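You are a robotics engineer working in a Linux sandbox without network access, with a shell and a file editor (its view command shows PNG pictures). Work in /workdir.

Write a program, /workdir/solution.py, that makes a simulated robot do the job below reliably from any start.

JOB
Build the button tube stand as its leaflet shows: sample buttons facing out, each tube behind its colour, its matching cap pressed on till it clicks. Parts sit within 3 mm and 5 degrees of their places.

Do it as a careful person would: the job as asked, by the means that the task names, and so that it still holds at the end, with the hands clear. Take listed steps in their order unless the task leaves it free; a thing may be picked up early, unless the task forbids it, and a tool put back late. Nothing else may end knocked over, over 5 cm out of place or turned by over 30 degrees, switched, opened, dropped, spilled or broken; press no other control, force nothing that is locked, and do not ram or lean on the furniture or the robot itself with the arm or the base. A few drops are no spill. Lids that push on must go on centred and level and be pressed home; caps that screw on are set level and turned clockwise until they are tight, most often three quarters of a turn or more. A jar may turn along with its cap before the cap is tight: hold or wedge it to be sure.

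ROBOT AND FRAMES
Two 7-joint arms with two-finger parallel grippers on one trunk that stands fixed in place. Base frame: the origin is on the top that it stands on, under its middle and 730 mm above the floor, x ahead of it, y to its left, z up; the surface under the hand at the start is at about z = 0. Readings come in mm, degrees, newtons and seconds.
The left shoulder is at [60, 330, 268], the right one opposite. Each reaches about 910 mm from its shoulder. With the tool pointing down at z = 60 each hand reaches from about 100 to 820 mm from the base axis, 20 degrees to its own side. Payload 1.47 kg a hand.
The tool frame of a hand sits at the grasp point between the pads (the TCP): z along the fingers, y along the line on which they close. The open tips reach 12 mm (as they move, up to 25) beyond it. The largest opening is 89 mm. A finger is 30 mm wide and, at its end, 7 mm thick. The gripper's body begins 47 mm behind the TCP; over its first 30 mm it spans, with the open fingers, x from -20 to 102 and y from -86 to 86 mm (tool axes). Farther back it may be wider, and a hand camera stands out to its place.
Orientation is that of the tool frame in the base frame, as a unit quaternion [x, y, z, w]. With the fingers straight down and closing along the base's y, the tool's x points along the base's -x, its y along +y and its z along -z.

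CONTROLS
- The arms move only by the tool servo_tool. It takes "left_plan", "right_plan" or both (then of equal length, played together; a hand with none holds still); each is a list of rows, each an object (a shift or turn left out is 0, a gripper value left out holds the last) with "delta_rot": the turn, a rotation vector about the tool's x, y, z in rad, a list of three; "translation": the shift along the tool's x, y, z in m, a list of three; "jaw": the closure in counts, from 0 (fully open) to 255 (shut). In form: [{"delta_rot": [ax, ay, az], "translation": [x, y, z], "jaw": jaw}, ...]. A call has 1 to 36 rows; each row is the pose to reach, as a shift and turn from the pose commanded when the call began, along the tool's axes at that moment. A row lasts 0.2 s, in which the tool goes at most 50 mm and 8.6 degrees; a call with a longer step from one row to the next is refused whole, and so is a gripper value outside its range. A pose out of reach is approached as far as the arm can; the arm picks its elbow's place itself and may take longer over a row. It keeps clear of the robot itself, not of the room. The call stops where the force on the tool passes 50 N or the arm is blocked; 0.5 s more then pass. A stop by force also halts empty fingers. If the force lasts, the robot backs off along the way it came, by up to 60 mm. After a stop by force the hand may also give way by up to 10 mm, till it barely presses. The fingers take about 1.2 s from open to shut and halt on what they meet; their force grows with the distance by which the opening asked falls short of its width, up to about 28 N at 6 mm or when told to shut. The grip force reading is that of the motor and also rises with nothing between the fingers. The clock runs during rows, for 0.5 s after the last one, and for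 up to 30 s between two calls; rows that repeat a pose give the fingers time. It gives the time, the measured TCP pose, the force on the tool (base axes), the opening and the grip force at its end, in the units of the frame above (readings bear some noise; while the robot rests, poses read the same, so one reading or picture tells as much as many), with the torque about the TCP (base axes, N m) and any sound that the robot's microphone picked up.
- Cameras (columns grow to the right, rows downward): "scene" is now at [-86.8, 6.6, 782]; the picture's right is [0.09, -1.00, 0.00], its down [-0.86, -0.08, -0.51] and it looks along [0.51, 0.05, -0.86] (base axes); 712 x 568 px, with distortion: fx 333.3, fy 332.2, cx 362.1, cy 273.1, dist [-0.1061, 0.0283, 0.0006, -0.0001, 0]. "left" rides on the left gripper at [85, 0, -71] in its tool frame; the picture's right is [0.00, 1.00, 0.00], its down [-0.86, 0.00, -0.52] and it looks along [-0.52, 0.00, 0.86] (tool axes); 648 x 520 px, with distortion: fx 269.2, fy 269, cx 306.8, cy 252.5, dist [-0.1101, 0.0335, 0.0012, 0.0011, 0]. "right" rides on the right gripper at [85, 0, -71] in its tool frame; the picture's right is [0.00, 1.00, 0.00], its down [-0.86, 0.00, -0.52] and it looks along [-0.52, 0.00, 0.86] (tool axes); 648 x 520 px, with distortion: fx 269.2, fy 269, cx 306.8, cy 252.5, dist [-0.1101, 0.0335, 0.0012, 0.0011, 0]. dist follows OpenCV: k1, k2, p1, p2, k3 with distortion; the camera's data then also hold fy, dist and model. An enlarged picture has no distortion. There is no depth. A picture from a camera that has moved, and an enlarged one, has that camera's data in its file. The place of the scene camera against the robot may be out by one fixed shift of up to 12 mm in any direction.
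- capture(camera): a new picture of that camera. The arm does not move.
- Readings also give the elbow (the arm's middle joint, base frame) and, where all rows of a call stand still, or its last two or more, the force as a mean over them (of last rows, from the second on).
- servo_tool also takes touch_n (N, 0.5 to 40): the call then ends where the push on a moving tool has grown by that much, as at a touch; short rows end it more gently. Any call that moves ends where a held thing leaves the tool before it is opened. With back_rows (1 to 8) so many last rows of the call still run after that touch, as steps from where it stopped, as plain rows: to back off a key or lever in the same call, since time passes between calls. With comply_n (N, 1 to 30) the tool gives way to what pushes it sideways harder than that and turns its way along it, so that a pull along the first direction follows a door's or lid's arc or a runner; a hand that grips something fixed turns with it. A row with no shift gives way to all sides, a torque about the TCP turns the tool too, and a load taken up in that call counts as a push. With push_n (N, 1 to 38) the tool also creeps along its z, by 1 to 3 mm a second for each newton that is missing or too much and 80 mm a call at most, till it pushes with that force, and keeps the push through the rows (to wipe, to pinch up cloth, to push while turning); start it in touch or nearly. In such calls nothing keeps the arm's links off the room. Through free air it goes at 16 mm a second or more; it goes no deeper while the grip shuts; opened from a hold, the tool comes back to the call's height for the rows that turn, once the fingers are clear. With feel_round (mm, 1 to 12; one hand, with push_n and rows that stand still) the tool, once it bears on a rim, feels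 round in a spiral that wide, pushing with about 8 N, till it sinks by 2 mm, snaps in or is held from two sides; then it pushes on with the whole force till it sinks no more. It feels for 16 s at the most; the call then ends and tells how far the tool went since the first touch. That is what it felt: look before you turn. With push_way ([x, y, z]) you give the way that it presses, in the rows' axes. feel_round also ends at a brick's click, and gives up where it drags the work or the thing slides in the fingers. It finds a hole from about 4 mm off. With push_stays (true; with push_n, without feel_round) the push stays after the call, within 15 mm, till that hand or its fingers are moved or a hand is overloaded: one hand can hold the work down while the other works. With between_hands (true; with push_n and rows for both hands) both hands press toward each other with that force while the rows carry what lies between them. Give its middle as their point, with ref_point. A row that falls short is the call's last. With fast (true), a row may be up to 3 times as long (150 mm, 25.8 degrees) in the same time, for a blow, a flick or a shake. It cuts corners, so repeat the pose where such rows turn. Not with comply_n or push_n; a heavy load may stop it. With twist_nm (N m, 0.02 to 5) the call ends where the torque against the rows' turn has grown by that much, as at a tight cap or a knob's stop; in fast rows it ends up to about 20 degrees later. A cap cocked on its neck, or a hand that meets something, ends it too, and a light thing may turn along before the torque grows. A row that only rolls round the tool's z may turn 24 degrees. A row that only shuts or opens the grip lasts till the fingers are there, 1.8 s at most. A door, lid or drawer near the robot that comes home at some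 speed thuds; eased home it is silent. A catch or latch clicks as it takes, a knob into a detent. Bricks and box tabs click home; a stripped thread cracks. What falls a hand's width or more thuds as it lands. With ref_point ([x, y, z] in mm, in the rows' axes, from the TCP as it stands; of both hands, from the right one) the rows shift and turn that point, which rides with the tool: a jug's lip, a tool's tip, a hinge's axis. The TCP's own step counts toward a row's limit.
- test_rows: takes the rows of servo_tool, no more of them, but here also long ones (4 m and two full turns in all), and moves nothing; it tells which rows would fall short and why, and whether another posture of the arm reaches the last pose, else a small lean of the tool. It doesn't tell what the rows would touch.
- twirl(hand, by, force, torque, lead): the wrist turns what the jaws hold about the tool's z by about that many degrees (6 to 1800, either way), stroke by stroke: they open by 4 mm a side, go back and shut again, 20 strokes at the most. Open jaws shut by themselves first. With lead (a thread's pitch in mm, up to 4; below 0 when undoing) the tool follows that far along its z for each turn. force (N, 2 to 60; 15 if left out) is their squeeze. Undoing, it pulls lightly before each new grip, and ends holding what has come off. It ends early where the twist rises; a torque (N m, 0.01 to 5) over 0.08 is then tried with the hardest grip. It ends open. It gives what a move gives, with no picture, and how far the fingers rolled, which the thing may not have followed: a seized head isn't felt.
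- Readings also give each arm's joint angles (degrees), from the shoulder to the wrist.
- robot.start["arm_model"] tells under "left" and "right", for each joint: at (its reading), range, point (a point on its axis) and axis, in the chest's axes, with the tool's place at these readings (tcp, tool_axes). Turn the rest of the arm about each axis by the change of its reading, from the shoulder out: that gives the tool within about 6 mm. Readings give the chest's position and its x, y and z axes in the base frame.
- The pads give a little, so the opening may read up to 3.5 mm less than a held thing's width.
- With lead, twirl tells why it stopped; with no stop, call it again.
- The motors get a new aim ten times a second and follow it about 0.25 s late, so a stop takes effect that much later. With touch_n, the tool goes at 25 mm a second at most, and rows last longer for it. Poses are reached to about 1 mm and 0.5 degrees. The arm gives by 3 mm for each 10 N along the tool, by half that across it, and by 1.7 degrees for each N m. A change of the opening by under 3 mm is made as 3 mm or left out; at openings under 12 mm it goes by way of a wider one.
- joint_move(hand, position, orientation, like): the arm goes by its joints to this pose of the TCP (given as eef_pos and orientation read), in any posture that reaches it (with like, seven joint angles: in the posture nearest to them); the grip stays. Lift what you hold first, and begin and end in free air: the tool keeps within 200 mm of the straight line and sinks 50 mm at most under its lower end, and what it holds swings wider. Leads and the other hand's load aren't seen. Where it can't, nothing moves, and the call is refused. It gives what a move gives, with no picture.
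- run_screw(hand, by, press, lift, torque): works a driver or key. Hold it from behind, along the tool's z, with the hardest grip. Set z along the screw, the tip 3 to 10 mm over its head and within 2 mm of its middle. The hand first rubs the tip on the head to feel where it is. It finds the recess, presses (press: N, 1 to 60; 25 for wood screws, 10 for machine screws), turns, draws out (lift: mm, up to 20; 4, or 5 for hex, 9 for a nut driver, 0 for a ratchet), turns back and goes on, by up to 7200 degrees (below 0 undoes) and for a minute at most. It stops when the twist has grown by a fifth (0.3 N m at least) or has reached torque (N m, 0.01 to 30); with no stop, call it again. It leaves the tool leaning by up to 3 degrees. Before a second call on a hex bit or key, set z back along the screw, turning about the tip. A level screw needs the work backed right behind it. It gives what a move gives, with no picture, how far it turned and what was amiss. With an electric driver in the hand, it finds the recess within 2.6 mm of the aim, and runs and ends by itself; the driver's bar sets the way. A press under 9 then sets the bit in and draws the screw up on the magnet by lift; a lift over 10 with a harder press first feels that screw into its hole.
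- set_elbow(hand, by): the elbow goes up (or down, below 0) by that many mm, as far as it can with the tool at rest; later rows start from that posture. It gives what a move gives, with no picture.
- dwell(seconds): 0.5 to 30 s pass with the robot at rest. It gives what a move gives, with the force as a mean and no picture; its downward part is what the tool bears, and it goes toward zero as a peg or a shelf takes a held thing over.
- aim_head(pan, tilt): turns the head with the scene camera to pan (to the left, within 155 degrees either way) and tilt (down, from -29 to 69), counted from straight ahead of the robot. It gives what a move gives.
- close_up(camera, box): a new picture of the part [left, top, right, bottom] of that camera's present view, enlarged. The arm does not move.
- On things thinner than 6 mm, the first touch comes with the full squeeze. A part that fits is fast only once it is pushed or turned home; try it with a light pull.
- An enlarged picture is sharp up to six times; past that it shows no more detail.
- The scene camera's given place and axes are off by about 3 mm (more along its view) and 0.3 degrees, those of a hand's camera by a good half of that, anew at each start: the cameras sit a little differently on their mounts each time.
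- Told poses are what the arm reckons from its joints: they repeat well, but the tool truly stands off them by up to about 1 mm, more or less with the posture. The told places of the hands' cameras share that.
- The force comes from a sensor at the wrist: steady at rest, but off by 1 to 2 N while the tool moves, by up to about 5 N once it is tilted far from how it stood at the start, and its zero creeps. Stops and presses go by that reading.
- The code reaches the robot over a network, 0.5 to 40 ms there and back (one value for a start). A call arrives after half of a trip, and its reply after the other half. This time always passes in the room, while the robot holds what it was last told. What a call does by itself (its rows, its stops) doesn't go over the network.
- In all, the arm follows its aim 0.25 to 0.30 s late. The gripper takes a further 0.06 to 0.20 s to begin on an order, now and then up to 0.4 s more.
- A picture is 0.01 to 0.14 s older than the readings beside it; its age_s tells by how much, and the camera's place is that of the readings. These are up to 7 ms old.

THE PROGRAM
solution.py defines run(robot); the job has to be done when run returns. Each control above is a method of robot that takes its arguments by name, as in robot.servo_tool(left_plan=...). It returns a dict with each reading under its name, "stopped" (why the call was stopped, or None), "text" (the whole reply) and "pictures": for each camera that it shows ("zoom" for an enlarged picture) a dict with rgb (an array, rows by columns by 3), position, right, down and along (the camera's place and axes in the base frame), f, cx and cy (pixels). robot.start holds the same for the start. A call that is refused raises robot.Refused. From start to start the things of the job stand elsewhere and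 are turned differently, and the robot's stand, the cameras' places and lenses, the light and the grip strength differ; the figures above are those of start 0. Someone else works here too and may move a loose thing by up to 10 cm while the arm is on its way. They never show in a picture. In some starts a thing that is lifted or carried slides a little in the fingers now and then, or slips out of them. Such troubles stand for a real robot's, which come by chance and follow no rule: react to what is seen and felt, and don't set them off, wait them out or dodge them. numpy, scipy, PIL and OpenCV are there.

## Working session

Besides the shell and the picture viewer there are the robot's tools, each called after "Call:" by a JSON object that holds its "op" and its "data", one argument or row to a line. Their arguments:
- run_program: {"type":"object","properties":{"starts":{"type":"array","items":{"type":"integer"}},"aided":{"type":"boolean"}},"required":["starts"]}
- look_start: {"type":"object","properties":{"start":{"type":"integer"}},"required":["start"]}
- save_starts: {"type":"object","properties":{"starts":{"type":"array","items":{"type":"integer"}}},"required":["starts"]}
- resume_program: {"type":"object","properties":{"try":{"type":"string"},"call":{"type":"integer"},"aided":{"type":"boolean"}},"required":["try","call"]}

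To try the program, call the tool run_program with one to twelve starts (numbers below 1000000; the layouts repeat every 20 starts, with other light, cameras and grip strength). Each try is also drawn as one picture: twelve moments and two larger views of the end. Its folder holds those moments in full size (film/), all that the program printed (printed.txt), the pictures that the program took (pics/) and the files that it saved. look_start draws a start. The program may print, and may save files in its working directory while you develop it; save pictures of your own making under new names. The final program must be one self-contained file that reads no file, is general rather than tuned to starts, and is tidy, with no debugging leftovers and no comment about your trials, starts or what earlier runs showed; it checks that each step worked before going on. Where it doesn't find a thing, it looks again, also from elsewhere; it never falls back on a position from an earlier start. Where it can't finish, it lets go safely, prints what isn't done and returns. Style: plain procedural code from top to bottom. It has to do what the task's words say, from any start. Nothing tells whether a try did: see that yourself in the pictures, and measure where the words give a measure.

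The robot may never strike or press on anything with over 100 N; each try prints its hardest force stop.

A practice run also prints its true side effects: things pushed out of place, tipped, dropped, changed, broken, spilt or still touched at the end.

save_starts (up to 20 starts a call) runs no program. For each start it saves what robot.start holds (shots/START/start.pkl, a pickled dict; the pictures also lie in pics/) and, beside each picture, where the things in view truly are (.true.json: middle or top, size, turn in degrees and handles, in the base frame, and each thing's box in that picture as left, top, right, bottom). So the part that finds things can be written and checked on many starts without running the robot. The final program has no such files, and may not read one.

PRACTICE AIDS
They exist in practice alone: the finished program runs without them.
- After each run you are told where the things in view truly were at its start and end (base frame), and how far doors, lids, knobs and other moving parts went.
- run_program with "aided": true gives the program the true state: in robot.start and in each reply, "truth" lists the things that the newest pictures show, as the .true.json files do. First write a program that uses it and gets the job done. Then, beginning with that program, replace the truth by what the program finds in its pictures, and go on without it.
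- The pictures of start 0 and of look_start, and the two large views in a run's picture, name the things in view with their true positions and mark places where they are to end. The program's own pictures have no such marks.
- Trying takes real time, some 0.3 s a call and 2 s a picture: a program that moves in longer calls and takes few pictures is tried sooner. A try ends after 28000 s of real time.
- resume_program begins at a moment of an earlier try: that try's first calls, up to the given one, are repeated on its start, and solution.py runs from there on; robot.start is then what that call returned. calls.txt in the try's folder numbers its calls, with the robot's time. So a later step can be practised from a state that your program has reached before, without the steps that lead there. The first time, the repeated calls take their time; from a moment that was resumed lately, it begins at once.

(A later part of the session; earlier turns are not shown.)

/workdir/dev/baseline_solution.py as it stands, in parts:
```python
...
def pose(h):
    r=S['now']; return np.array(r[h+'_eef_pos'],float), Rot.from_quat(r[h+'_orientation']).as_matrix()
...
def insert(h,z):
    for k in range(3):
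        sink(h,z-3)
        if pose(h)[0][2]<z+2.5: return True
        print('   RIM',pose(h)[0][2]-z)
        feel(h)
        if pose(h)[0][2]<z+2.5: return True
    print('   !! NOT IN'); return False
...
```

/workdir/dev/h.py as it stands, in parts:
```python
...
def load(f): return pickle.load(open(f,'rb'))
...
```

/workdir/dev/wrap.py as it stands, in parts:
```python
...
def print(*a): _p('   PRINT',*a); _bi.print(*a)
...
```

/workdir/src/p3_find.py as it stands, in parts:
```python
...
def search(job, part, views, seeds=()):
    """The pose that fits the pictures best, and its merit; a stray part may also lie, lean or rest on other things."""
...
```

Call:
{"op": "run_program", "data": {
  "starts": [301,302,303,304,305,306,307,308,309,310,311,312]
}}

```text
start 301: the program ran to its end; ended at 515 s after 318 calls; force stops 0; side effects: none; picture: runs/054_start301/film.png
truly, at the start (base frame, mm): holed plate middle [405.0, 50.0, 26.0], turned -90.0 degrees; sample strip middle [488.0, 50.0, 31.0], turned -90.0 degrees; end piece middle [270.0, 295.0, 45.0], turned -90.0 degrees; end piece middle [270.0, -195.0, 45.0], turned -90.0 degrees; orange button tube middle [415.0, 345.0, 54.0], turned -90.0 degrees; pink button tube middle [350.0, 275.0, 54.0], turned -90.0 degrees; purple button tube middle [480.0, 345.0, 54.0], turned -90.0 degrees; blue button tube middle [350.0, 415.0, 54.0], turned -90.0 degrees; teal button tube middle [415.0, 415.0, 54.0], turned -90.0 degrees; white button tube middle [350.0, 345.0, 54.0], turned -90.0 degrees; black button tube middle [415.0, 275.0, 54.0], turned -90.0 degrees; orange tube cap middle [350.0, -245.0, 19.0], turned -90.0 degrees; pink tube cap middle [415.0, -315.0, 19.0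], turned -90.0 degrees; purple tube cap middle [398.0, -168.0, 19.0], turned -81.0 degrees; blue tube cap middle [480.0, -245.0, 19.0], turned -90.0 degrees; teal tube cap middle [350.0, -175.0, 19.0], turned -90.0 degrees
truly, at the end (base frame, mm): holed plate middle [304.0, 46.0, 78.0], turned -90.0 degrees; sample strip middle [255.0, 44.0, 41.0], turned -90.0 degrees; end piece middle [302.0, 199.0, 56.0], turned -90.0 degrees; end piece middle [304.0, -107.0, 56.0], turned -90.0 degrees; orange button tube middle [302.0, 165.0, 64.0], turned -97.0 degrees; pink button tube middle [303.0, 126.0, 64.0], turned -102.0 degrees; purple button tube middle [303.0, 85.0, 64.0], turned -85.0 degrees; blue button tube middle [303.0, 45.0, 64.0], turned -101.0 degrees; teal button tube middle [303.0, 6.0, 64.0], turned -100.0 degrees; white button tube middle [304.0, -35.0, 64.0], turned -100.0 degrees; black button tube middle [304.0, -74.0, 64.0], turned -102.0 degrees; orange tube cap middle [302.0, 165.0, 107.0], turned -88.0 degrees; pink tube cap middle [303.0, 126.0, 107.0], turned -160.0 degrees; purple tube cap middle [303.0, 85.0, 107.0], turned -164.0 degrees; blue tube cap middle [303.0, 45.0, 107.0], turned -102.0 degrees; teal tube cap middle [303.0, 6.0, 107.0], turned -102.0 degrees
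The stand is built.

start 302: the program ran to its end; ended at 536 s after 325 calls; force stops 0; side effects: none; picture: runs/054_start302/film.png
truly, at the start (base frame, mm): holed plate middle [355.0, 0.0, 26.0], turned -90.0 degrees; sample strip middle [438.0, 0.0, 31.0], turned -90.0 degrees; end piece middle [220.0, 245.0, 45.0], turned -90.0 degrees; end piece middle [220.0, -245.0, 45.0], turned -90.0 degrees; orange button tube middle [365.0, 295.0, 54.0], turned -90.0 degrees; pink button tube middle [300.0, 225.0, 54.0], turned -90.0 degrees; purple button tube middle [430.0, 295.0, 54.0], turned -90.0 degrees; blue button tube middle [300.0, 365.0, 54.0], turned -90.0 degrees; teal button tube middle [365.0, 365.0, 54.0], turned -90.0 degrees; white button tube middle [300.0, 295.0, 54.0], turned -90.0 degrees; black button tube middle [365.0, 225.0, 54.0], turned -90.0 degrees; orange tube cap middle [319.0, -309.0, 19.0], turned 88.0 degrees; pink tube cap middle [365.0, -365.0, 19.0], turned -90.0 degrees; purple tube cap middle [365.0, -225.0, 19.0], turned -90.0 degrees; blue tube cap middle [441.0, -290.0, 19.0], turned 115.0 degrees; teal tube cap middle [300.0, -225.0, 19.0], turned -90.0 degrees
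truly, at the end (base frame, mm): holed plate middle [253.0, -3.0, 78.0], turned -90.0 degrees; sample strip middle [204.0, -5.0, 41.0], turned -90.0 degrees; end piece middle [252.0, 149.0, 56.0], turned -90.0 degrees; end piece middle [253.0, -157.0, 56.0], turned -90.0 degrees; orange button tube middle [253.0, 116.0, 64.0], turned -99.0 degrees; pink button tube middle [252.0, 76.0, 64.0], turned -100.0 degrees; purple button tube middle [253.0, 36.0, 64.0], turned -103.0 degrees; blue button tube middle [253.0, -4.0, 64.0], turned -91.0 degrees; teal button tube middle [253.0, -44.0, 64.0], turned -98.0 degrees; white button tube middle [252.0, -83.0, 64.0], turned -98.0 degrees; black button tube middle [253.0, -124.0, 64.0], turned -102.0 degrees; orange tube cap middle [253.0, 116.0, 107.0], turned -35.0 degrees; pink tube cap middle [252.0, 76.0, 107.0], turned -107.0 degrees; purple tube cap middle [253.0, 36.0, 107.0], turned -89.0 degrees; blue tube cap middle [253.0, -4.0, 107.0], turned 111.0 degrees; teal tube cap middle [253.0, -44.0, 107.0], turned -95.0 degrees
The stand is built.

start 303: the program ran to its end; ended at 551 s after 328 calls; force stops 0; side effects: none; picture: runs/054_start303/film.png
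truly, at the start (base frame, mm): holed plate middle [355.0, 0.0, 26.0], turned -90.0 degrees; sample strip middle [438.0, 0.0, 31.0], turned -90.0 degrees; end piece middle [220.0, 245.0, 45.0], turned -90.0 degrees; end piece middle [220.0, -245.0, 45.0], turned -90.0 degrees; orange button tube middle [365.0, 295.0, 54.0], turned -90.0 degrees; pink button tube middle [300.0, 225.0, 54.0], turned -90.0 degrees; purple button tube middle [430.0, 295.0, 54.0], turned -90.0 degrees; blue button tube middle [300.0, 365.0, 54.0], turned -90.0 degrees; teal button tube middle [365.0, 365.0, 54.0], turned -90.0 degrees; white button tube middle [300.0, 295.0, 54.0], turned -90.0 degrees; black button tube middle [365.0, 225.0, 54.0], turned -90.0 degrees; orange tube cap middle [300.0, -295.0, 19.0], turned -90.0 degrees; pink tube cap middle [365.0, -365.0, 19.0], turned -90.0 degrees; purple tube cap middle [365.0, -225.0, 19.0], turned -90.0 degrees; blue tube cap middle [430.0, -295.0, 19.0], turned -90.0 degrees; teal tube cap middle [286.0, -207.0, 19.0], turned -18.0 degrees
truly, at the end (base frame, mm): holed plate middle [254.0, -5.0, 78.0], turned -90.0 degrees; sample strip middle [205.0, -5.0, 41.0], turned -90.0 degrees; end piece middle [252.0, 148.0, 56.0], turned -89.0 degrees; end piece middle [254.0, -158.0, 56.0], turned -89.0 degrees; orange button tube middle [253.0, 115.0, 64.0], turned -96.0 degrees; pink button tube middle [253.0, 75.0, 64.0], turned -97.0 degrees; purple button tube middle [253.0, 35.0, 64.0], turned -101.0 degrees; blue button tube middle [253.0, -4.0, 64.0], turned -91.0 degrees; teal button tube middle [254.0, -44.0, 64.0], turned -102.0 degrees; white button tube middle [254.0, -84.0, 64.0], turned -102.0 degrees; black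 button tube middle [254.0, -125.0, 64.0], turned -94.0 degrees; orange tube cap middle [253.0, 115.0, 107.0], turned -101.0 degrees; pink tube cap middle [253.0, 75.0, 107.0], turned -98.0 degrees; purple tube cap middle [253.0, 35.0, 107.0], turned -91.0 degrees; blue tube cap middle [253.0, -4.0, 107.0], turned -91.0 degrees; teal tube cap middle [254.0, -44.0, 107.0], turned -38.0 degrees
The stand is built.

start 304: the program ran to its end; ended at 615 s after 345 calls; force stops 0; side effects: none; picture: runs/054_start304/film.png
truly, at the start (base frame, mm): holed plate middle [355.0, 0.0, 26.0], turned -90.0 degrees; sample strip middle [438.0, 0.0, 31.0], turned -90.0 degrees; end piece middle [220.0, 245.0, 45.0], turned -90.0 degrees; end piece middle [220.0, -245.0, 45.0], turned -90.0 degrees; orange button tube middle [365.0, 295.0, 54.0], turned -90.0 degrees; pink button tube middle [300.0, 225.0, 54.0], turned -90.0 degrees; purple button tube middle [430.0, 295.0, 54.0], turned -90.0 degrees; blue button tube middle [300.0, 365.0, 54.0], turned -90.0 degrees; teal button tube middle [365.0, 365.0, 54.0], turned -90.0 degrees; white button tube middle [300.0, 295.0, 54.0], turned -90.0 degrees; black button tube middle [365.0, 225.0, 54.0], turned -90.0 degrees; orange tube cap middle [300.0, -295.0, 19.0], turned -90.0 degrees; pink tube cap middle [365.0, -365.0, 19.0], turned -90.0 degrees; purple tube cap middle [365.0, -211.0, 19.0], turned 109.0 degrees; blue tube cap middle [430.0, -295.0, 19.0], turned -90.0 degrees; teal tube cap middle [300.0, -225.0, 19.0], turned -90.0 degrees
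truly, at the end (base frame, mm): holed plate middle [256.0, -6.0, 78.0], turned -90.0 degrees; sample strip middle [207.0, -7.0, 41.0], turned -90.0 degrees; end piece middle [256.0, 146.0, 56.0], turned -90.0 degrees; end piece middle [255.0, -160.0, 56.0], turned -90.0 degrees; orange button tube middle [256.0, 113.0, 64.0], turned -95.0 degrees; pink button tube middle [256.0, 73.0, 64.0], turned -97.0 degrees; purple button tube middle [255.0, 33.0, 64.0], turned -101.0 degrees; blue button tube middle [256.0, -6.0, 64.0], turned -102.0 degrees; teal button tube middle [255.0, -47.0, 64.0], turned -102.0 degrees; white button tube middle [255.0, -87.0, 64.0], turned -93.0 degrees; black button tube middle [255.0, -127.0, 64.0], turned -105.0 degrees; orange tube cap middle [256.0, 113.0, 107.0], turned -103.0 degrees; pink tube cap middle [256.0, 73.0, 107.0], turned -95.0 degrees; purple tube cap middle [255.0, 33.0, 107.0], turned 105.0 degrees; blue tube cap middle [256.0, -6.0, 107.0], turned -92.0 degrees; teal tube cap middle [255.0, -47.0, 107.0], turned -102.0 degrees
The black tube slipped out
The stand is built.

start 305: the program ran to its end; ended at 526 s after 314 calls; force stops 0; side effects: none; picture: runs/054_start305/film.png
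truly, at the start (base frame, mm): holed plate middle [405.0, 50.0, 26.0], turned -90.0 degrees; sample strip middle [488.0, 50.0, 31.0], turned -90.0 degrees; end piece middle [270.0, 295.0, 45.0], turned -90.0 degrees; end piece middle [270.0, -195.0, 45.0], turned -90.0 degrees; orange button tube middle [415.0, 345.0, 54.0], turned -90.0 degrees; pink button tube middle [350.0, 275.0, 54.0], turned -90.0 degrees; purple button tube middle [480.0, 345.0, 54.0], turned -90.0 degrees; blue button tube middle [350.0, 415.0, 54.0], turned -90.0 degrees; teal button tube middle [415.0, 415.0, 54.0], turned -90.0 degrees; white button tube middle [350.0, 345.0, 54.0], turned -90.0 degrees; black button tube middle [415.0, 275.0, 54.0], turned -90.0 degrees; orange tube cap middle [364.0, -242.0, 19.0], turned -116.0 degrees; pink tube cap middle [415.0, -315.0, 19.0], turned -90.0 degrees; purple tube cap middle [415.0, -175.0, 19.0], turned -90.0 degrees; blue tube cap middle [470.0, -234.0, 19.0], turned 103.0 degrees; teal tube cap middle [350.0, -175.0, 19.0], turned -90.0 degrees
truly, at the end (base frame, mm): holed plate middle [305.0, 47.0, 78.0], turned -90.0 degrees; sample strip middle [256.0, 45.0, 41.0], turned -90.0 degrees; end piece middle [304.0, 199.0, 56.0], turned -90.0 degrees; end piece middle [305.0, -107.0, 56.0], turned -90.0 degrees; orange button tube middle [304.0, 167.0, 64.0], turned -99.0 degrees; pink button tube middle [304.0, 126.0, 64.0], turned -102.0 degrees; purple button tube middle [304.0, 86.0, 64.0], turned -95.0 degrees; blue button tube middle [305.0, 46.0, 64.0], turned -92.0 degrees; teal button tube middle [305.0, 7.0, 64.0], turned -100.0 degrees; white button tube middle [305.0, -34.0, 64.0], turned -92.0 degrees; black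 button tube middle [305.0, -73.0, 64.0], turned -98.0 degrees; orange tube cap middle [304.0, 167.0, 107.0], turned -178.0 degrees; pink tube cap middle [304.0, 126.0, 107.0], turned -166.0 degrees; purple tube cap middle [304.0, 86.0, 107.0], turned -103.0 degrees; blue tube cap middle [305.0, 46.0, 107.0], turned 34.0 degrees; teal tube cap middle [305.0, 7.0, 107.0], turned -98.0 degrees
The stand is built.

start 306: the program ran to its end; ended at 587 s after 354 calls; force stops 0; side effects: none; picture: runs/054_start306/film.png
truly, at the start (base frame, mm): holed plate middle [405.0, -200.0, 26.0], turned -90.0 degrees; sample strip middle [488.0, -200.0, 31.0], turned -90.0 degrees; end piece middle [270.0, 45.0, 45.0], turned -90.0 degrees; end piece middle [270.0, -445.0, 45.0], turned -90.0 degrees; orange button tube middle [415.0, 95.0, 54.0], turned -90.0 degrees; pink button tube middle [350.0, 25.0, 54.0], turned -90.0 degrees; purple button tube middle [480.0, 95.0, 54.0], turned -90.0 degrees; blue button tube middle [350.0, 165.0, 54.0], turned -90.0 degrees; teal button tube middle [415.0, 165.0, 54.0], turned -90.0 degrees; white button tube middle [350.0, 95.0, 54.0], turned -90.0 degrees; black button tube middle [415.0, 25.0, 54.0], turned -90.0 degrees; orange tube cap middle [350.0, -495.0, 19.0], turned -90.0 degrees; pink tube cap middle [415.0, -565.0, 19.0], turned -90.0 degrees; purple tube cap middle [415.0, -425.0, 19.0], turned -90.0 degrees; blue tube cap middle [470.0, -484.0, 19.0], turned -49.0 degrees; teal tube cap middle [350.0, -425.0, 19.0], turned -90.0 degrees
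truly, at the end (base frame, mm): holed plate middle [303.0, -207.0, 78.0], turned -90.0 degrees; sample strip middle [255.0, -209.0, 41.0], turned -90.0 degrees; end piece middle [302.0, -55.0, 56.0], turned -90.0 degrees; end piece middle [304.0, -361.0, 56.0], turned -90.0 degrees; orange button tube middle [302.0, -88.0, 64.0], turned -93.0 degrees; pink button tube middle [302.0, -128.0, 64.0], turned -97.0 degrees; purple button tube middle [303.0, -168.0, 64.0], turned -99.0 degrees; blue button tube middle [304.0, -208.0, 64.0], turned -101.0 degrees; teal button tube middle [303.0, -248.0, 64.0], turned -100.0 degrees; white button tube middle [304.0, -288.0, 64.0], turned -104.0 degrees; black button tube middle [304.0, -327.0, 64.0], turned -91.0 degrees; orange tube cap middle [302.0, -88.0, 107.0], turned -97.0 degrees; pink tube cap middle [302.0, -128.0, 107.0], turned -89.0 degrees; purple tube cap middle [303.0, -168.0, 107.0], turned -96.0 degrees; blue tube cap middle [304.0, -208.0, 107.0], turned -112.0 degrees; teal tube cap middle [303.0, -248.0, 107.0], turned -102.0 degrees
The stand is built.

start 307: the program ran to its end; ended at 529 s after 318 calls; force stops 0; side effects: none; picture: runs/054_start307/film.png
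truly, at the start (base frame, mm): holed plate middle [405.0, -150.0, 26.0], turned -90.0 degrees; sample strip middle [488.0, -150.0, 31.0], turned -90.0 degrees; end piece middle [270.0, 95.0, 45.0], turned -90.0 degrees; end piece middle [270.0, -395.0, 45.0], turned -90.0 degrees; orange button tube middle [415.0, 145.0, 54.0], turned -90.0 degrees; pink button tube middle [350.0, 75.0, 54.0], turned -90.0 degrees; purple button tube middle [480.0, 145.0, 54.0], turned -90.0 degrees; blue button tube middle [350.0, 215.0, 54.0], turned -90.0 degrees; teal button tube middle [402.0, 219.0, 54.0], turned 44.0 degrees; white button tube middle [350.0, 145.0, 54.0], turned -90.0 degrees; black button tube middle [415.0, 75.0, 54.0], turned -90.0 degrees; orange tube cap middle [350.0, -445.0, 19.0], turned -90.0 degrees; pink tube cap middle [415.0, -515.0, 19.0], turned -90.0 degrees; purple tube cap middle [415.0, -375.0, 19.0], turned -90.0 degrees; blue tube cap middle [480.0, -445.0, 19.0], turned -90.0 degrees; teal tube cap middle [350.0, -375.0, 19.0], turned -90.0 degrees
truly, at the end (base frame, mm): holed plate middle [304.0, -152.0, 78.0], turned -90.0 degrees; sample strip middle [255.0, -153.0, 41.0], turned -90.0 degrees; end piece middle [303.0, 1.0, 56.0], turned -90.0 degrees; end piece middle [305.0, -305.0, 56.0], turned -90.0 degrees; orange button tube middle [302.0, -33.0, 64.0], turned -96.0 degrees; pink button tube middle [303.0, -73.0, 64.0], turned -94.0 degrees; purple button tube middle [304.0, -113.0, 64.0], turned -91.0 degrees; blue button tube middle [303.0, -153.0, 64.0], turned -152.0 degrees; teal button tube middle [303.0, -193.0, 64.0], turned 37.0 degrees; white button tube middle [305.0, -233.0, 64.0], turned -97.0 degrees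; black button tube middle [304.0, -272.0, 64.0], turned -91.0 degrees; orange tube cap middle [302.0, -33.0, 107.0], turned -104.0 degrees; pink tube cap middle [303.0, -73.0, 107.0], turned -95.0 degrees; purple tube cap middle [304.0, -113.0, 107.0], turned -100.0 degrees; blue tube cap middle [303.0, -153.0, 107.0], turned -102.0 degrees; teal tube cap middle [304.0, -193.0, 108.0], turned -99.0 degrees
The stand is built.

start 308: the program ran to its end; ended at 753 s after 409 calls; force stops 0; side effects: none; picture: runs/054_start308/film.png
truly, at the start (base frame, mm): holed plate middle [355.0, 0.0, 26.0], turned -90.0 degrees; sample strip middle [438.0, 0.0, 31.0], turned -90.0 degrees; end piece middle [220.0, 245.0, 45.0], turned -90.0 degrees; end piece middle [220.0, -245.0, 45.0], turned -90.0 degrees; orange button tube middle [365.0, 295.0, 54.0], turned -90.0 degrees; pink button tube middle [300.0, 225.0, 54.0], turned -90.0 degrees; purple button tube middle [430.0, 295.0, 54.0], turned -90.0 degrees; blue button tube middle [309.0, 371.0, 54.0], turned -36.0 degrees; teal button tube middle [365.0, 365.0, 54.0], turned -90.0 degrees; white button tube middle [300.0, 295.0, 54.0], turned -90.0 degrees; black button tube middle [365.0, 225.0, 54.0], turned -90.0 degrees; orange tube cap middle [300.0, -295.0, 19.0], turned -90.0 degrees; pink tube cap middle [382.0, -350.0, 19.0], turned 99.0 degrees; purple tube cap middle [365.0, -225.0, 19.0], turned -90.0 degrees; blue tube cap middle [448.0, -278.0, 19.0], turned 62.0 degrees; teal tube cap middle [300.0, -225.0, 19.0], turned -90.0 degrees
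truly, at the end (base frame, mm): holed plate middle [253.0, 4.0, 78.0], turned -90.0 degrees; sample strip middle [204.0, 4.0, 41.0], turned -90.0 degrees; end piece middle [253.0, 157.0, 56.0], turned -90.0 degrees; end piece middle [253.0, -149.0, 56.0], turned -90.0 degrees; orange button tube middle [253.0, 124.0, 64.0], turned -91.0 degrees; pink button tube middle [253.0, 84.0, 64.0], turned -99.0 degrees; purple button tube middle [253.0, 43.0, 64.0], turned -105.0 degrees; blue button tube middle [253.0, 4.0, 64.0], turned -83.0 degrees; teal button tube middle [253.0, -37.0, 64.0], turned -96.0 degrees; white button tube middle [252.0, -77.0, 64.0], turned -103.0 degrees; black button tube middle [253.0, -116.0, 64.0], turned -92.0 degrees; orange tube cap middle [253.0, 124.0, 107.0], turned -92.0 degrees; pink tube cap middle [253.0, 84.0, 107.0], turned 95.0 degrees; purple tube cap middle [253.0, 43.0, 107.0], turned -107.0 degrees; blue tube cap middle [253.0, 4.0, 107.0], turned 56.0 degrees; teal tube cap middle [253.0, -37.0, 107.0], turned -104.0 degrees
The sample strip slipped out
The sample strip slipped out
The stand is built.

start 309: the program ran to its end; ended at 529 s after 312 calls; force stops 0; side effects: none; picture: runs/054_start309/film.png
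truly, at the start (base frame, mm): holed plate middle [355.0, 0.0, 26.0], turned -90.0 degrees; sample strip middle [438.0, 0.0, 31.0], turned -90.0 degrees; end piece middle [220.0, 245.0, 45.0], turned -90.0 degrees; end piece middle [220.0, -245.0, 45.0], turned -90.0 degrees; orange button tube middle [365.0, 295.0, 54.0], turned -90.0 degrees; pink button tube middle [300.0, 225.0, 54.0], turned -90.0 degrees; purple button tube middle [430.0, 295.0, 54.0], turned -90.0 degrees; blue button tube middle [300.0, 365.0, 54.0], turned -90.0 degrees; teal button tube middle [365.0, 365.0, 54.0], turned -90.0 degrees; white button tube middle [300.0, 295.0, 54.0], turned -90.0 degrees; black button tube middle [365.0, 225.0, 54.0], turned -90.0 degrees; orange tube cap middle [300.0, -295.0, 19.0], turned -90.0 degrees; pink tube cap middle [365.0, -365.0, 19.0], turned -90.0 degrees; purple tube cap middle [365.0, -225.0, 19.0], turned -90.0 degrees; blue tube cap middle [447.0, -299.0, 19.0], turned -86.0 degrees; teal tube cap middle [300.0, -225.0, 19.0], turned -90.0 degrees
truly, at the end (base frame, mm): holed plate middle [252.0, -3.0, 78.0], turned -90.0 degrees; sample strip middle [203.0, -3.0, 41.0], turned -90.0 degrees; end piece middle [252.0, 150.0, 56.0], turned -90.0 degrees; end piece middle [252.0, -156.0, 56.0], turned -90.0 degrees; orange button tube middle [252.0, 117.0, 64.0], turned -102.0 degrees; pink button tube middle [252.0, 76.0, 64.0], turned -101.0 degrees; purple button tube middle [252.0, 37.0, 64.0], turned -105.0 degrees; blue button tube middle [252.0, -3.0, 64.0], turned -98.0 degrees; teal button tube middle [251.0, -44.0, 64.0], turned -101.0 degrees; white button tube middle [252.0, -84.0, 64.0], turned -92.0 degrees; black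 button tube middle [252.0, -123.0, 64.0], turned -98.0 degrees; orange tube cap middle [252.0, 117.0, 107.0], turned -155.0 degrees; pink tube cap middle [252.0, 76.0, 107.0], turned -103.0 degrees; purple tube cap middle [252.0, 37.0, 107.0], turned -99.0 degrees; blue tube cap middle [252.0, -3.0, 107.0], turned -100.0 degrees; teal tube cap middle [251.0, -44.0, 107.0], turned -106.0 degrees
The stand is built.

start 310: the program ran to its end; ended at 533 s after 317 calls; force stops 0; side effects: none; picture: runs/054_start310/film.png
truly, at the start (base frame, mm): holed plate middle [405.0, -100.0, 26.0], turned -90.0 degrees; sample strip middle [488.0, -100.0, 31.0], turned -90.0 degrees; end piece middle [270.0, 145.0, 45.0], turned -90.0 degrees; end piece middle [270.0, -345.0, 45.0], turned -90.0 degrees; orange button tube middle [415.0, 195.0, 54.0], turned -90.0 degrees; pink button tube middle [350.0, 125.0, 54.0], turned -90.0 degrees; purple button tube middle [480.0, 195.0, 54.0], turned -90.0 degrees; blue button tube middle [350.0, 265.0, 54.0], turned -90.0 degrees; teal button tube middle [415.0, 265.0, 54.0], turned -90.0 degrees; white button tube middle [350.0, 195.0, 54.0], turned -90.0 degrees; black button tube middle [415.0, 125.0, 54.0], turned -90.0 degrees; orange tube cap middle [359.0, -390.0, 19.0], turned -33.0 degrees; pink tube cap middle [415.0, -465.0, 19.0], turned -90.0 degrees; purple tube cap middle [415.0, -325.0, 19.0], turned -90.0 degrees; blue tube cap middle [480.0, -395.0, 19.0], turned -90.0 degrees; teal tube cap middle [350.0, -325.0, 19.0], turned -90.0 degrees
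truly, at the end (base frame, mm): holed plate middle [303.0, -103.0, 78.0], turned -90.0 degrees; sample strip middle [254.0, -104.0, 41.0], turned -90.0 degrees; end piece middle [302.0, 50.0, 56.0], turned -90.0 degrees; end piece middle [302.0, -256.0, 56.0], turned -90.0 degrees; orange button tube middle [302.0, 17.0, 64.0], turned -101.0 degrees; pink button tube middle [302.0, -24.0, 64.0], turned -98.0 degrees; purple button tube middle [302.0, -64.0, 64.0], turned -92.0 degrees; blue button tube middle [302.0, -103.0, 64.0], turned -100.0 degrees; teal button tube middle [302.0, -143.0, 64.0], turned -104.0 degrees; white button tube middle [303.0, -183.0, 64.0], turned -92.0 degrees; black button tube middle [302.0, -223.0, 64.0], turned -95.0 degrees; orange tube cap middle [302.0, 17.0, 107.0], turned -82.0 degrees; pink tube cap middle [302.0, -24.0, 107.0], turned -103.0 degrees; purple tube cap middle [302.0, -64.0, 107.0], turned -91.0 degrees; blue tube cap middle [302.0, -103.0, 107.0], turned -104.0 degrees; teal tube cap middle [302.0, -143.0, 107.0], turned -103.0 degrees
The stand is built.

start 311: the program ran to its end; ended at 532 s after 317 calls; force stops 0; side effects: none; picture: runs/054_start311/film.png
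truly, at the start (base frame, mm): holed plate middle [405.0, -200.0, 26.0], turned -90.0 degrees; sample strip middle [488.0, -200.0, 31.0], turned -90.0 degrees; end piece middle [270.0, 45.0, 45.0], turned -90.0 degrees; end piece middle [270.0, -445.0, 45.0], turned -90.0 degrees; orange button tube middle [415.0, 95.0, 54.0], turned -90.0 degrees; pink button tube middle [350.0, 25.0, 54.0], turned -90.0 degrees; purple button tube middle [480.0, 95.0, 54.0], turned -90.0 degrees; blue button tube middle [350.0, 165.0, 54.0], turned -90.0 degrees; teal button tube middle [415.0, 165.0, 54.0], turned -90.0 degrees; white button tube middle [350.0, 95.0, 54.0], turned -90.0 degrees; black button tube middle [415.0, 25.0, 54.0], turned -90.0 degrees; orange tube cap middle [350.0, -495.0, 19.0], turned -90.0 degrees; pink tube cap middle [431.0, -575.0, 19.0], turned 59.0 degrees; purple tube cap middle [415.0, -425.0, 19.0], turned -90.0 degrees; blue tube cap middle [480.0, -495.0, 19.0], turned -90.0 degrees; teal tube cap middle [350.0, -425.0, 19.0], turned -90.0 degrees
truly, at the end (base frame, mm): holed plate middle [305.0, -205.0, 78.0], turned -90.0 degrees; sample strip middle [256.0, -206.0, 41.0], turned -90.0 degrees; end piece middle [304.0, -52.0, 56.0], turned -90.0 degrees; end piece middle [306.0, -358.0, 56.0], turned -90.0 degrees; orange button tube middle [304.0, -86.0, 64.0], turned -101.0 degrees; pink button tube middle [304.0, -125.0, 64.0], turned -91.0 degrees; purple button tube middle [304.0, -165.0, 64.0], turned -92.0 degrees; blue button tube middle [305.0, -205.0, 64.0], turned -104.0 degrees; teal button tube middle [305.0, -246.0, 64.0], turned -103.0 degrees; white button tube middle [305.0, -285.0, 64.0], turned -100.0 degrees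; black button tube middle [306.0, -325.0, 64.0], turned -93.0 degrees; orange tube cap middle [304.0, -86.0, 107.0], turned -105.0 degrees; pink tube cap middle [304.0, -125.0, 107.0], turned 53.0 degrees; purple tube cap middle [304.0, -165.0, 107.0], turned -102.0 degrees; blue tube cap middle [305.0, -205.0, 107.0], turned -156.0 degrees; teal tube cap middle [305.0, -246.0, 107.0], turned -103.0 degrees
The stand is built.

start 312: the program ran to its end; ended at 594 s after 327 calls; force stops 0; side effects: none; picture: runs/054_start312/film.png
truly, at the start (base frame, mm): holed plate middle [405.0, -200.0, 26.0], turned -90.0 degrees; sample strip middle [488.0, -200.0, 31.0], turned -90.0 degrees; end piece middle [270.0, 45.0, 45.0], turned -90.0 degrees; end piece middle [270.0, -445.0, 45.0], turned -90.0 degrees; orange button tube middle [415.0, 95.0, 54.0], turned -90.0 degrees; pink button tube middle [350.0, 25.0, 54.0], turned -90.0 degrees; purple button tube middle [480.0, 95.0, 54.0], turned -90.0 degrees; blue button tube middle [350.0, 165.0, 54.0], turned -90.0 degrees; teal button tube middle [415.0, 165.0, 54.0], turned -90.0 degrees; white button tube middle [350.0, 95.0, 54.0], turned -90.0 degrees; black button tube middle [415.0, 25.0, 54.0], turned -90.0 degrees; orange tube cap middle [350.0, -495.0, 19.0], turned -90.0 degrees; pink tube cap middle [415.0, -565.0, 19.0], turned -90.0 degrees; purple tube cap middle [401.0, -430.0, 19.0], turned -167.0 degrees; blue tube cap middle [480.0, -495.0, 19.0], turned -90.0 degrees; teal tube cap middle [345.0, -411.0, 19.0], turned -99.0 degrees
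truly, at the end (base frame, mm): holed plate middle [306.0, -203.0, 78.0], turned -90.0 degrees; sample strip middle [257.0, -204.0, 41.0], turned -90.0 degrees; end piece middle [305.0, -50.0, 56.0], turned -90.0 degrees; end piece middle [306.0, -356.0, 56.0], turned -90.0 degrees; orange button tube middle [305.0, -84.0, 64.0], turned -93.0 degrees; pink button tube middle [305.0, -123.0, 64.0], turned -77.0 degrees; purple button tube middle [306.0, -164.0, 64.0], turned -101.0 degrees; blue button tube middle [306.0, -203.0, 64.0], turned -101.0 degrees; teal button tube middle [306.0, -243.0, 64.0], turned -99.0 degrees; white button tube middle [306.0, -283.0, 64.0], turned -102.0 degrees; black button tube middle [306.0, -322.0, 64.0], turned -102.0 degrees; orange tube cap middle [305.0, -84.0, 107.0], turned -104.0 degrees; pink tube cap middle [305.0, -123.0, 107.0], turned -103.0 degrees; purple tube cap middle [306.0, -164.0, 107.0], turned 163.0 degrees; blue tube cap middle [306.0, -203.0, 107.0], turned -92.0 degrees; teal tube cap middle [306.0, -243.0, 107.0], turned -105.0 degrees
The stand is built.
```

```bash
cd /workdir && ls runs/054_start306 runs/054_start306/film; ls runs/054_start306/pics | tail -8; cat runs/054_start306/printed.txt; tail -12 runs/054_start306/calls.txt; ls start0 start0/pics
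```

```text
runs/054_start306:
calls.txt
film
film.png
pics
printed.txt
solution.py

runs/054_start306/film:
00_0s.png
01_23s.png
02_69s.png
03_91s.png
04_116s.png
05_147s.png
06_203s.png
07_259s.png
08_322s.png
09_397s.png
10_499s.png
11_587s.png
365_right.json
365_right.png
372_right.json
372_right.png
382_right.json
382_right.png
389_right.json
389_right.png
The stand is built.
343 568.3 s servo_tool
344 570.2 s servo_tool
345 572.3 s servo_tool
346 573.5 s servo_tool
347 573.5 s capture
348 575.0 s servo_tool
349 577.3 s servo_tool
350 578.6 s servo_tool
351 579.7 s servo_tool
352 580.8 s servo_tool
353 581.8 s servo_tool
354 587.2 s joint_move
start0:
pics

start0/pics:
000_left.json
000_left.png
000_right.json
000_right.png
000_scene.json
000_scene.png
```

View /workdir/runs/054_start306/film.png

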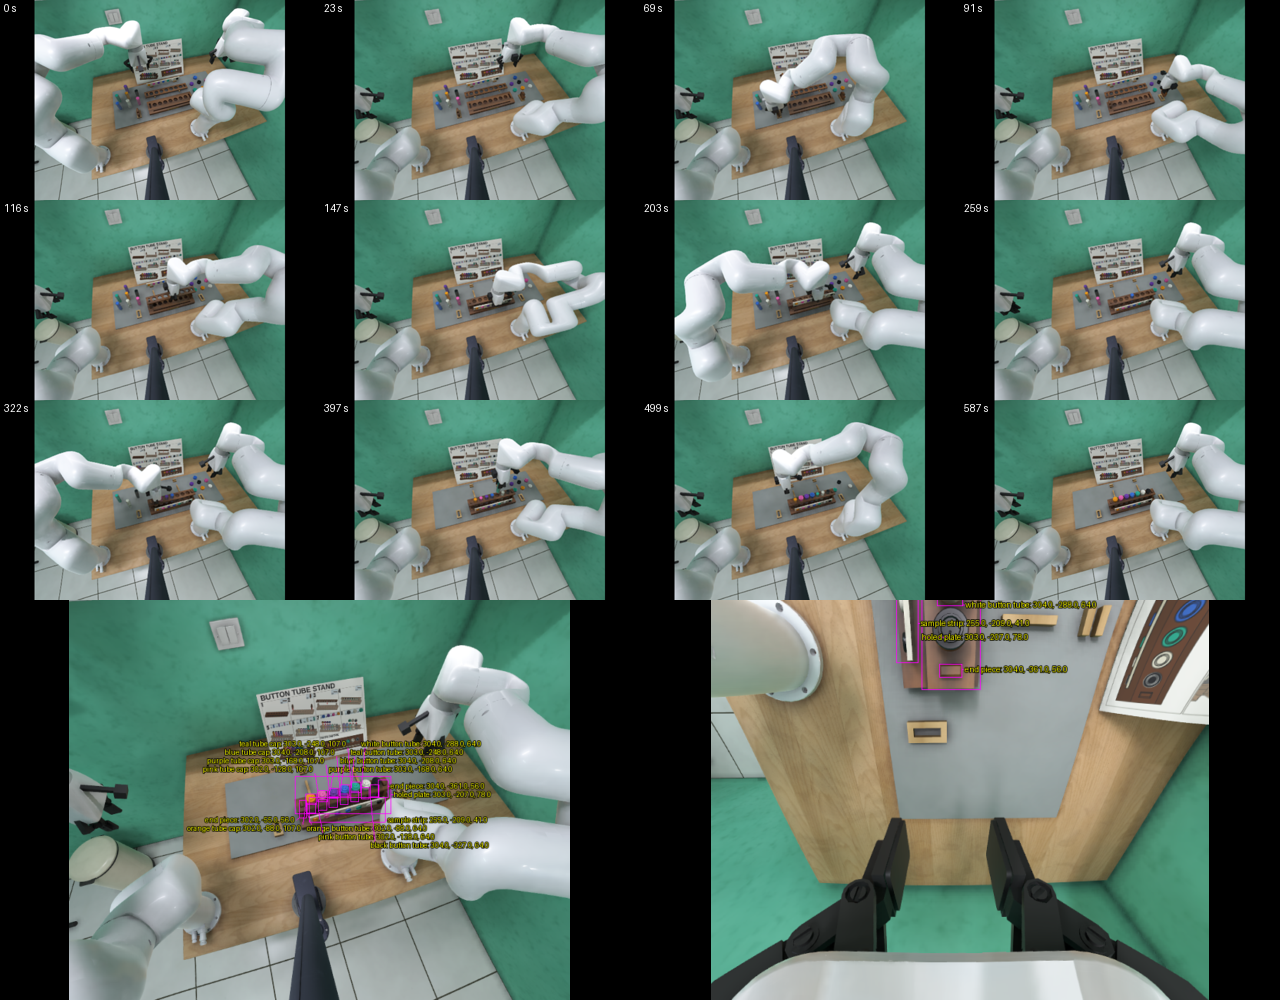

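```bash
cd /workdir && cat > dev/t60.py <<'E'
import sys; sys.path.insert(0,'/workdir/dev')
from h import *
for d in sorted(glob.glob('/workdir/runs/'+sys.argv[1]+'_start*')):
    out=[]; last=None; z=None
    for f in sorted(glob.glob(d+'/*.pkl')):
        if not ('_pick_' in f or 'final' in f): continue
        r=load(f); tag=re.search(r'\d{3}_(\w+?)_(pick|x|final|command|close)',os.path.basename(f))
        j=SimpleNamespace(**r['job']); b=j.base.pose[:2,3]; 
        if z is None: z=b
        k=j.parts[r['part']].kind if 'final' not in f else 'final'
        if k!=last: out.append(f"{k} {np.round(b-z,1)}"); last=k
    print(d[-7:],' '.join(out))
E
python dev/t60.py 049
cat > dev/t61.py <<'E'
import sys,glob,json,numpy as np,cv2
from PIL import Image
ims=[]
for d in sorted(glob.glob('/workdir/runs/'+sys.argv[1]+'_start*')):
    f=sorted(glob.glob(d+'/pics/*_right.png')+glob.glob(d+'/pics/*_left.png'))[-1]
    a=np.array(Image.open(f).convert('RGB'))[0:450,190:430].copy(); cv2.putText(a,d[-3:],(4,20),0,.7,(255,0,0),2); ims.append(a)
Image.fromarray(np.vstack([np.hstack(ims[:6]),np.hstack(ims[6:])])).save('/workdir/v.png')
E
python dev/t61.py 054
```

```text
start65 end [0. 0.] plate [-0.1 -0.4] strip [ 0.7 -1.2] tube [ 1.2 -7.4] cap [ 2.  -9.6] final [ 2.2 -9.2]
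start66 end [0. 0.] plate [-0.6 -0.4] strip [-0.1 -1.6] tube [ 0.  -6.6] cap [ 0.8 -7. ] final [ 1.1 -6.3]
start67 end [0. 0.] plate [-0.5  0.3] strip [ 1.3 -0.3] tube [ 1.1 -3.6] cap [ 1.4 -4.2] final [ 2.2 -3.8]
start68 end [0. 0.] plate [ 0.1 -0.9] strip [ 0.2 -1.3] tube [ 0.3 -7. ] cap [ 0.6 -7.3] final [ 1.6 -6.1]
start69 end [0. 0.] plate [ 1.  -0.2] strip [ 0.9 -0.2] tube [ 0.9 -6. ] cap [ 2.3 -5.8] final [ 2.  -5.5]
start70 end [0. 0.] plate [0.2 1. ] strip [-0.2  0.7] tube [ 0.9 -4.7] cap [-0.1 -4.1] final [ 1.3 -4.2]
start71 end [0. 0.] plate [-1.1 -0. ] strip [-1.8  0.1] tube [-1.1 -2.8] cap [-1.  -2.8] final [-0.1 -2.8]
start72 end [0. 0.] plate [-0.2 -0.7] strip [ 0.8 -1.3] tube [ 1.6 -5.8] cap [ 4.5 -5.3] final [ 5.4 -4.8]
start73 end [0. 0.] plate [-0.  -0.8] strip [ 0.8 -1.3] tube [ 1.4 -6.2] cap [ 1.3 -6.8] final [ 2.3 -5.5]
start74 end [0. 0.] plate [-1.7 -0.1] strip [-1. -1.] tube [ 0.5 -6.2] cap [ 0.9 -7. ] final [ 0.4 -6.4]
start75 end [0. 0.] plate [ 0.2 -0.2] strip [ 0.2 -1.2] tube [ 1.1 -7.5] cap [ 0.1 -6.9] final [ 0.7 -7.1]
start76 end [0. 0.] plate [-0.4  0.3] strip [0.4 0.6] tube [ 1.3 -3.3] cap [ 2.2 -3.3] final [ 2.1 -3.1]
```

View /workdir/v.png

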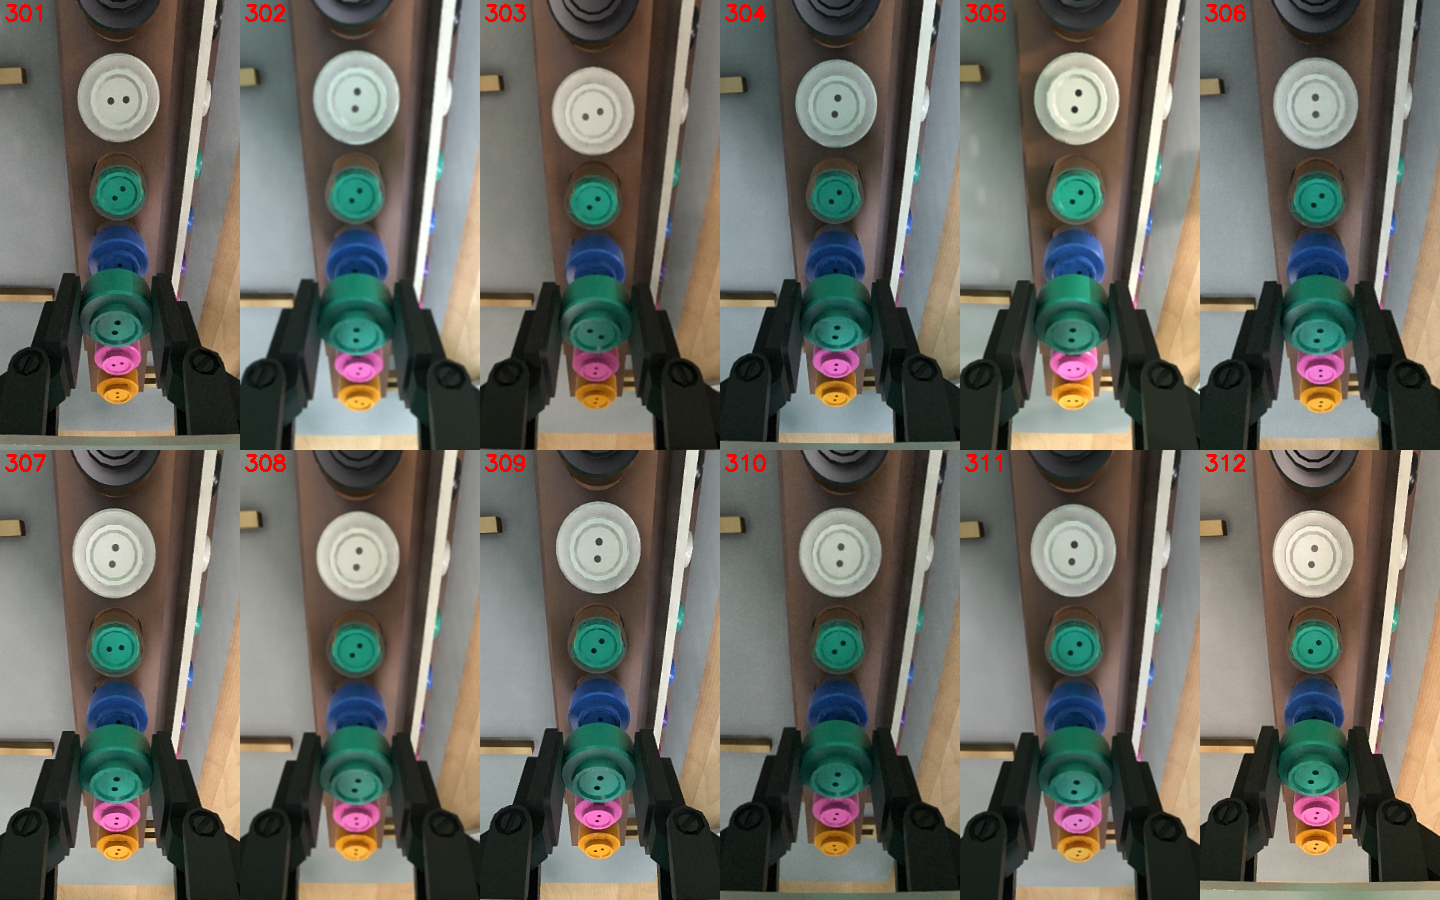

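```bash
cd /workdir && md5sum solution.py dev/final_1720.py && wc -l solution.py && python3 -c "import ast;ast.parse(open('solution.py').read());print('parses')" && grep -nE "open\(|truth|pickle|imwrite|imread|\.save\(|TODO|DEBUG" solution.py; ls; ls -d */ | head -30
```

```text
c849446d5aefe5422322ebe88cc4473d  solution.py
c849446d5aefe5422322ebe88cc4473d  dev/final_1720.py
1512 solution.py
parses
740:def in_the_open(hand, tool):
749:    if (in_the_open(hand, job.aims[hand]) - job.aims[hand])[:2, 3].any():
751:    if gap(job.aims[hand], in_the_open(hand, job.aims[hand]))[0] > 5:
752:        move(job, hand, in_the_open(hand, job.aims[hand]), 25)
753:    return swing(job, hand, in_the_open(hand, goal))
__pycache__
all_scene.png
dev
mk.sh
pics
runs
shots
solution.py
src
start0
v.png
v1.png
v2.png
__pycache__/
dev/
pics/
runs/
shots/
src/
start0/
```

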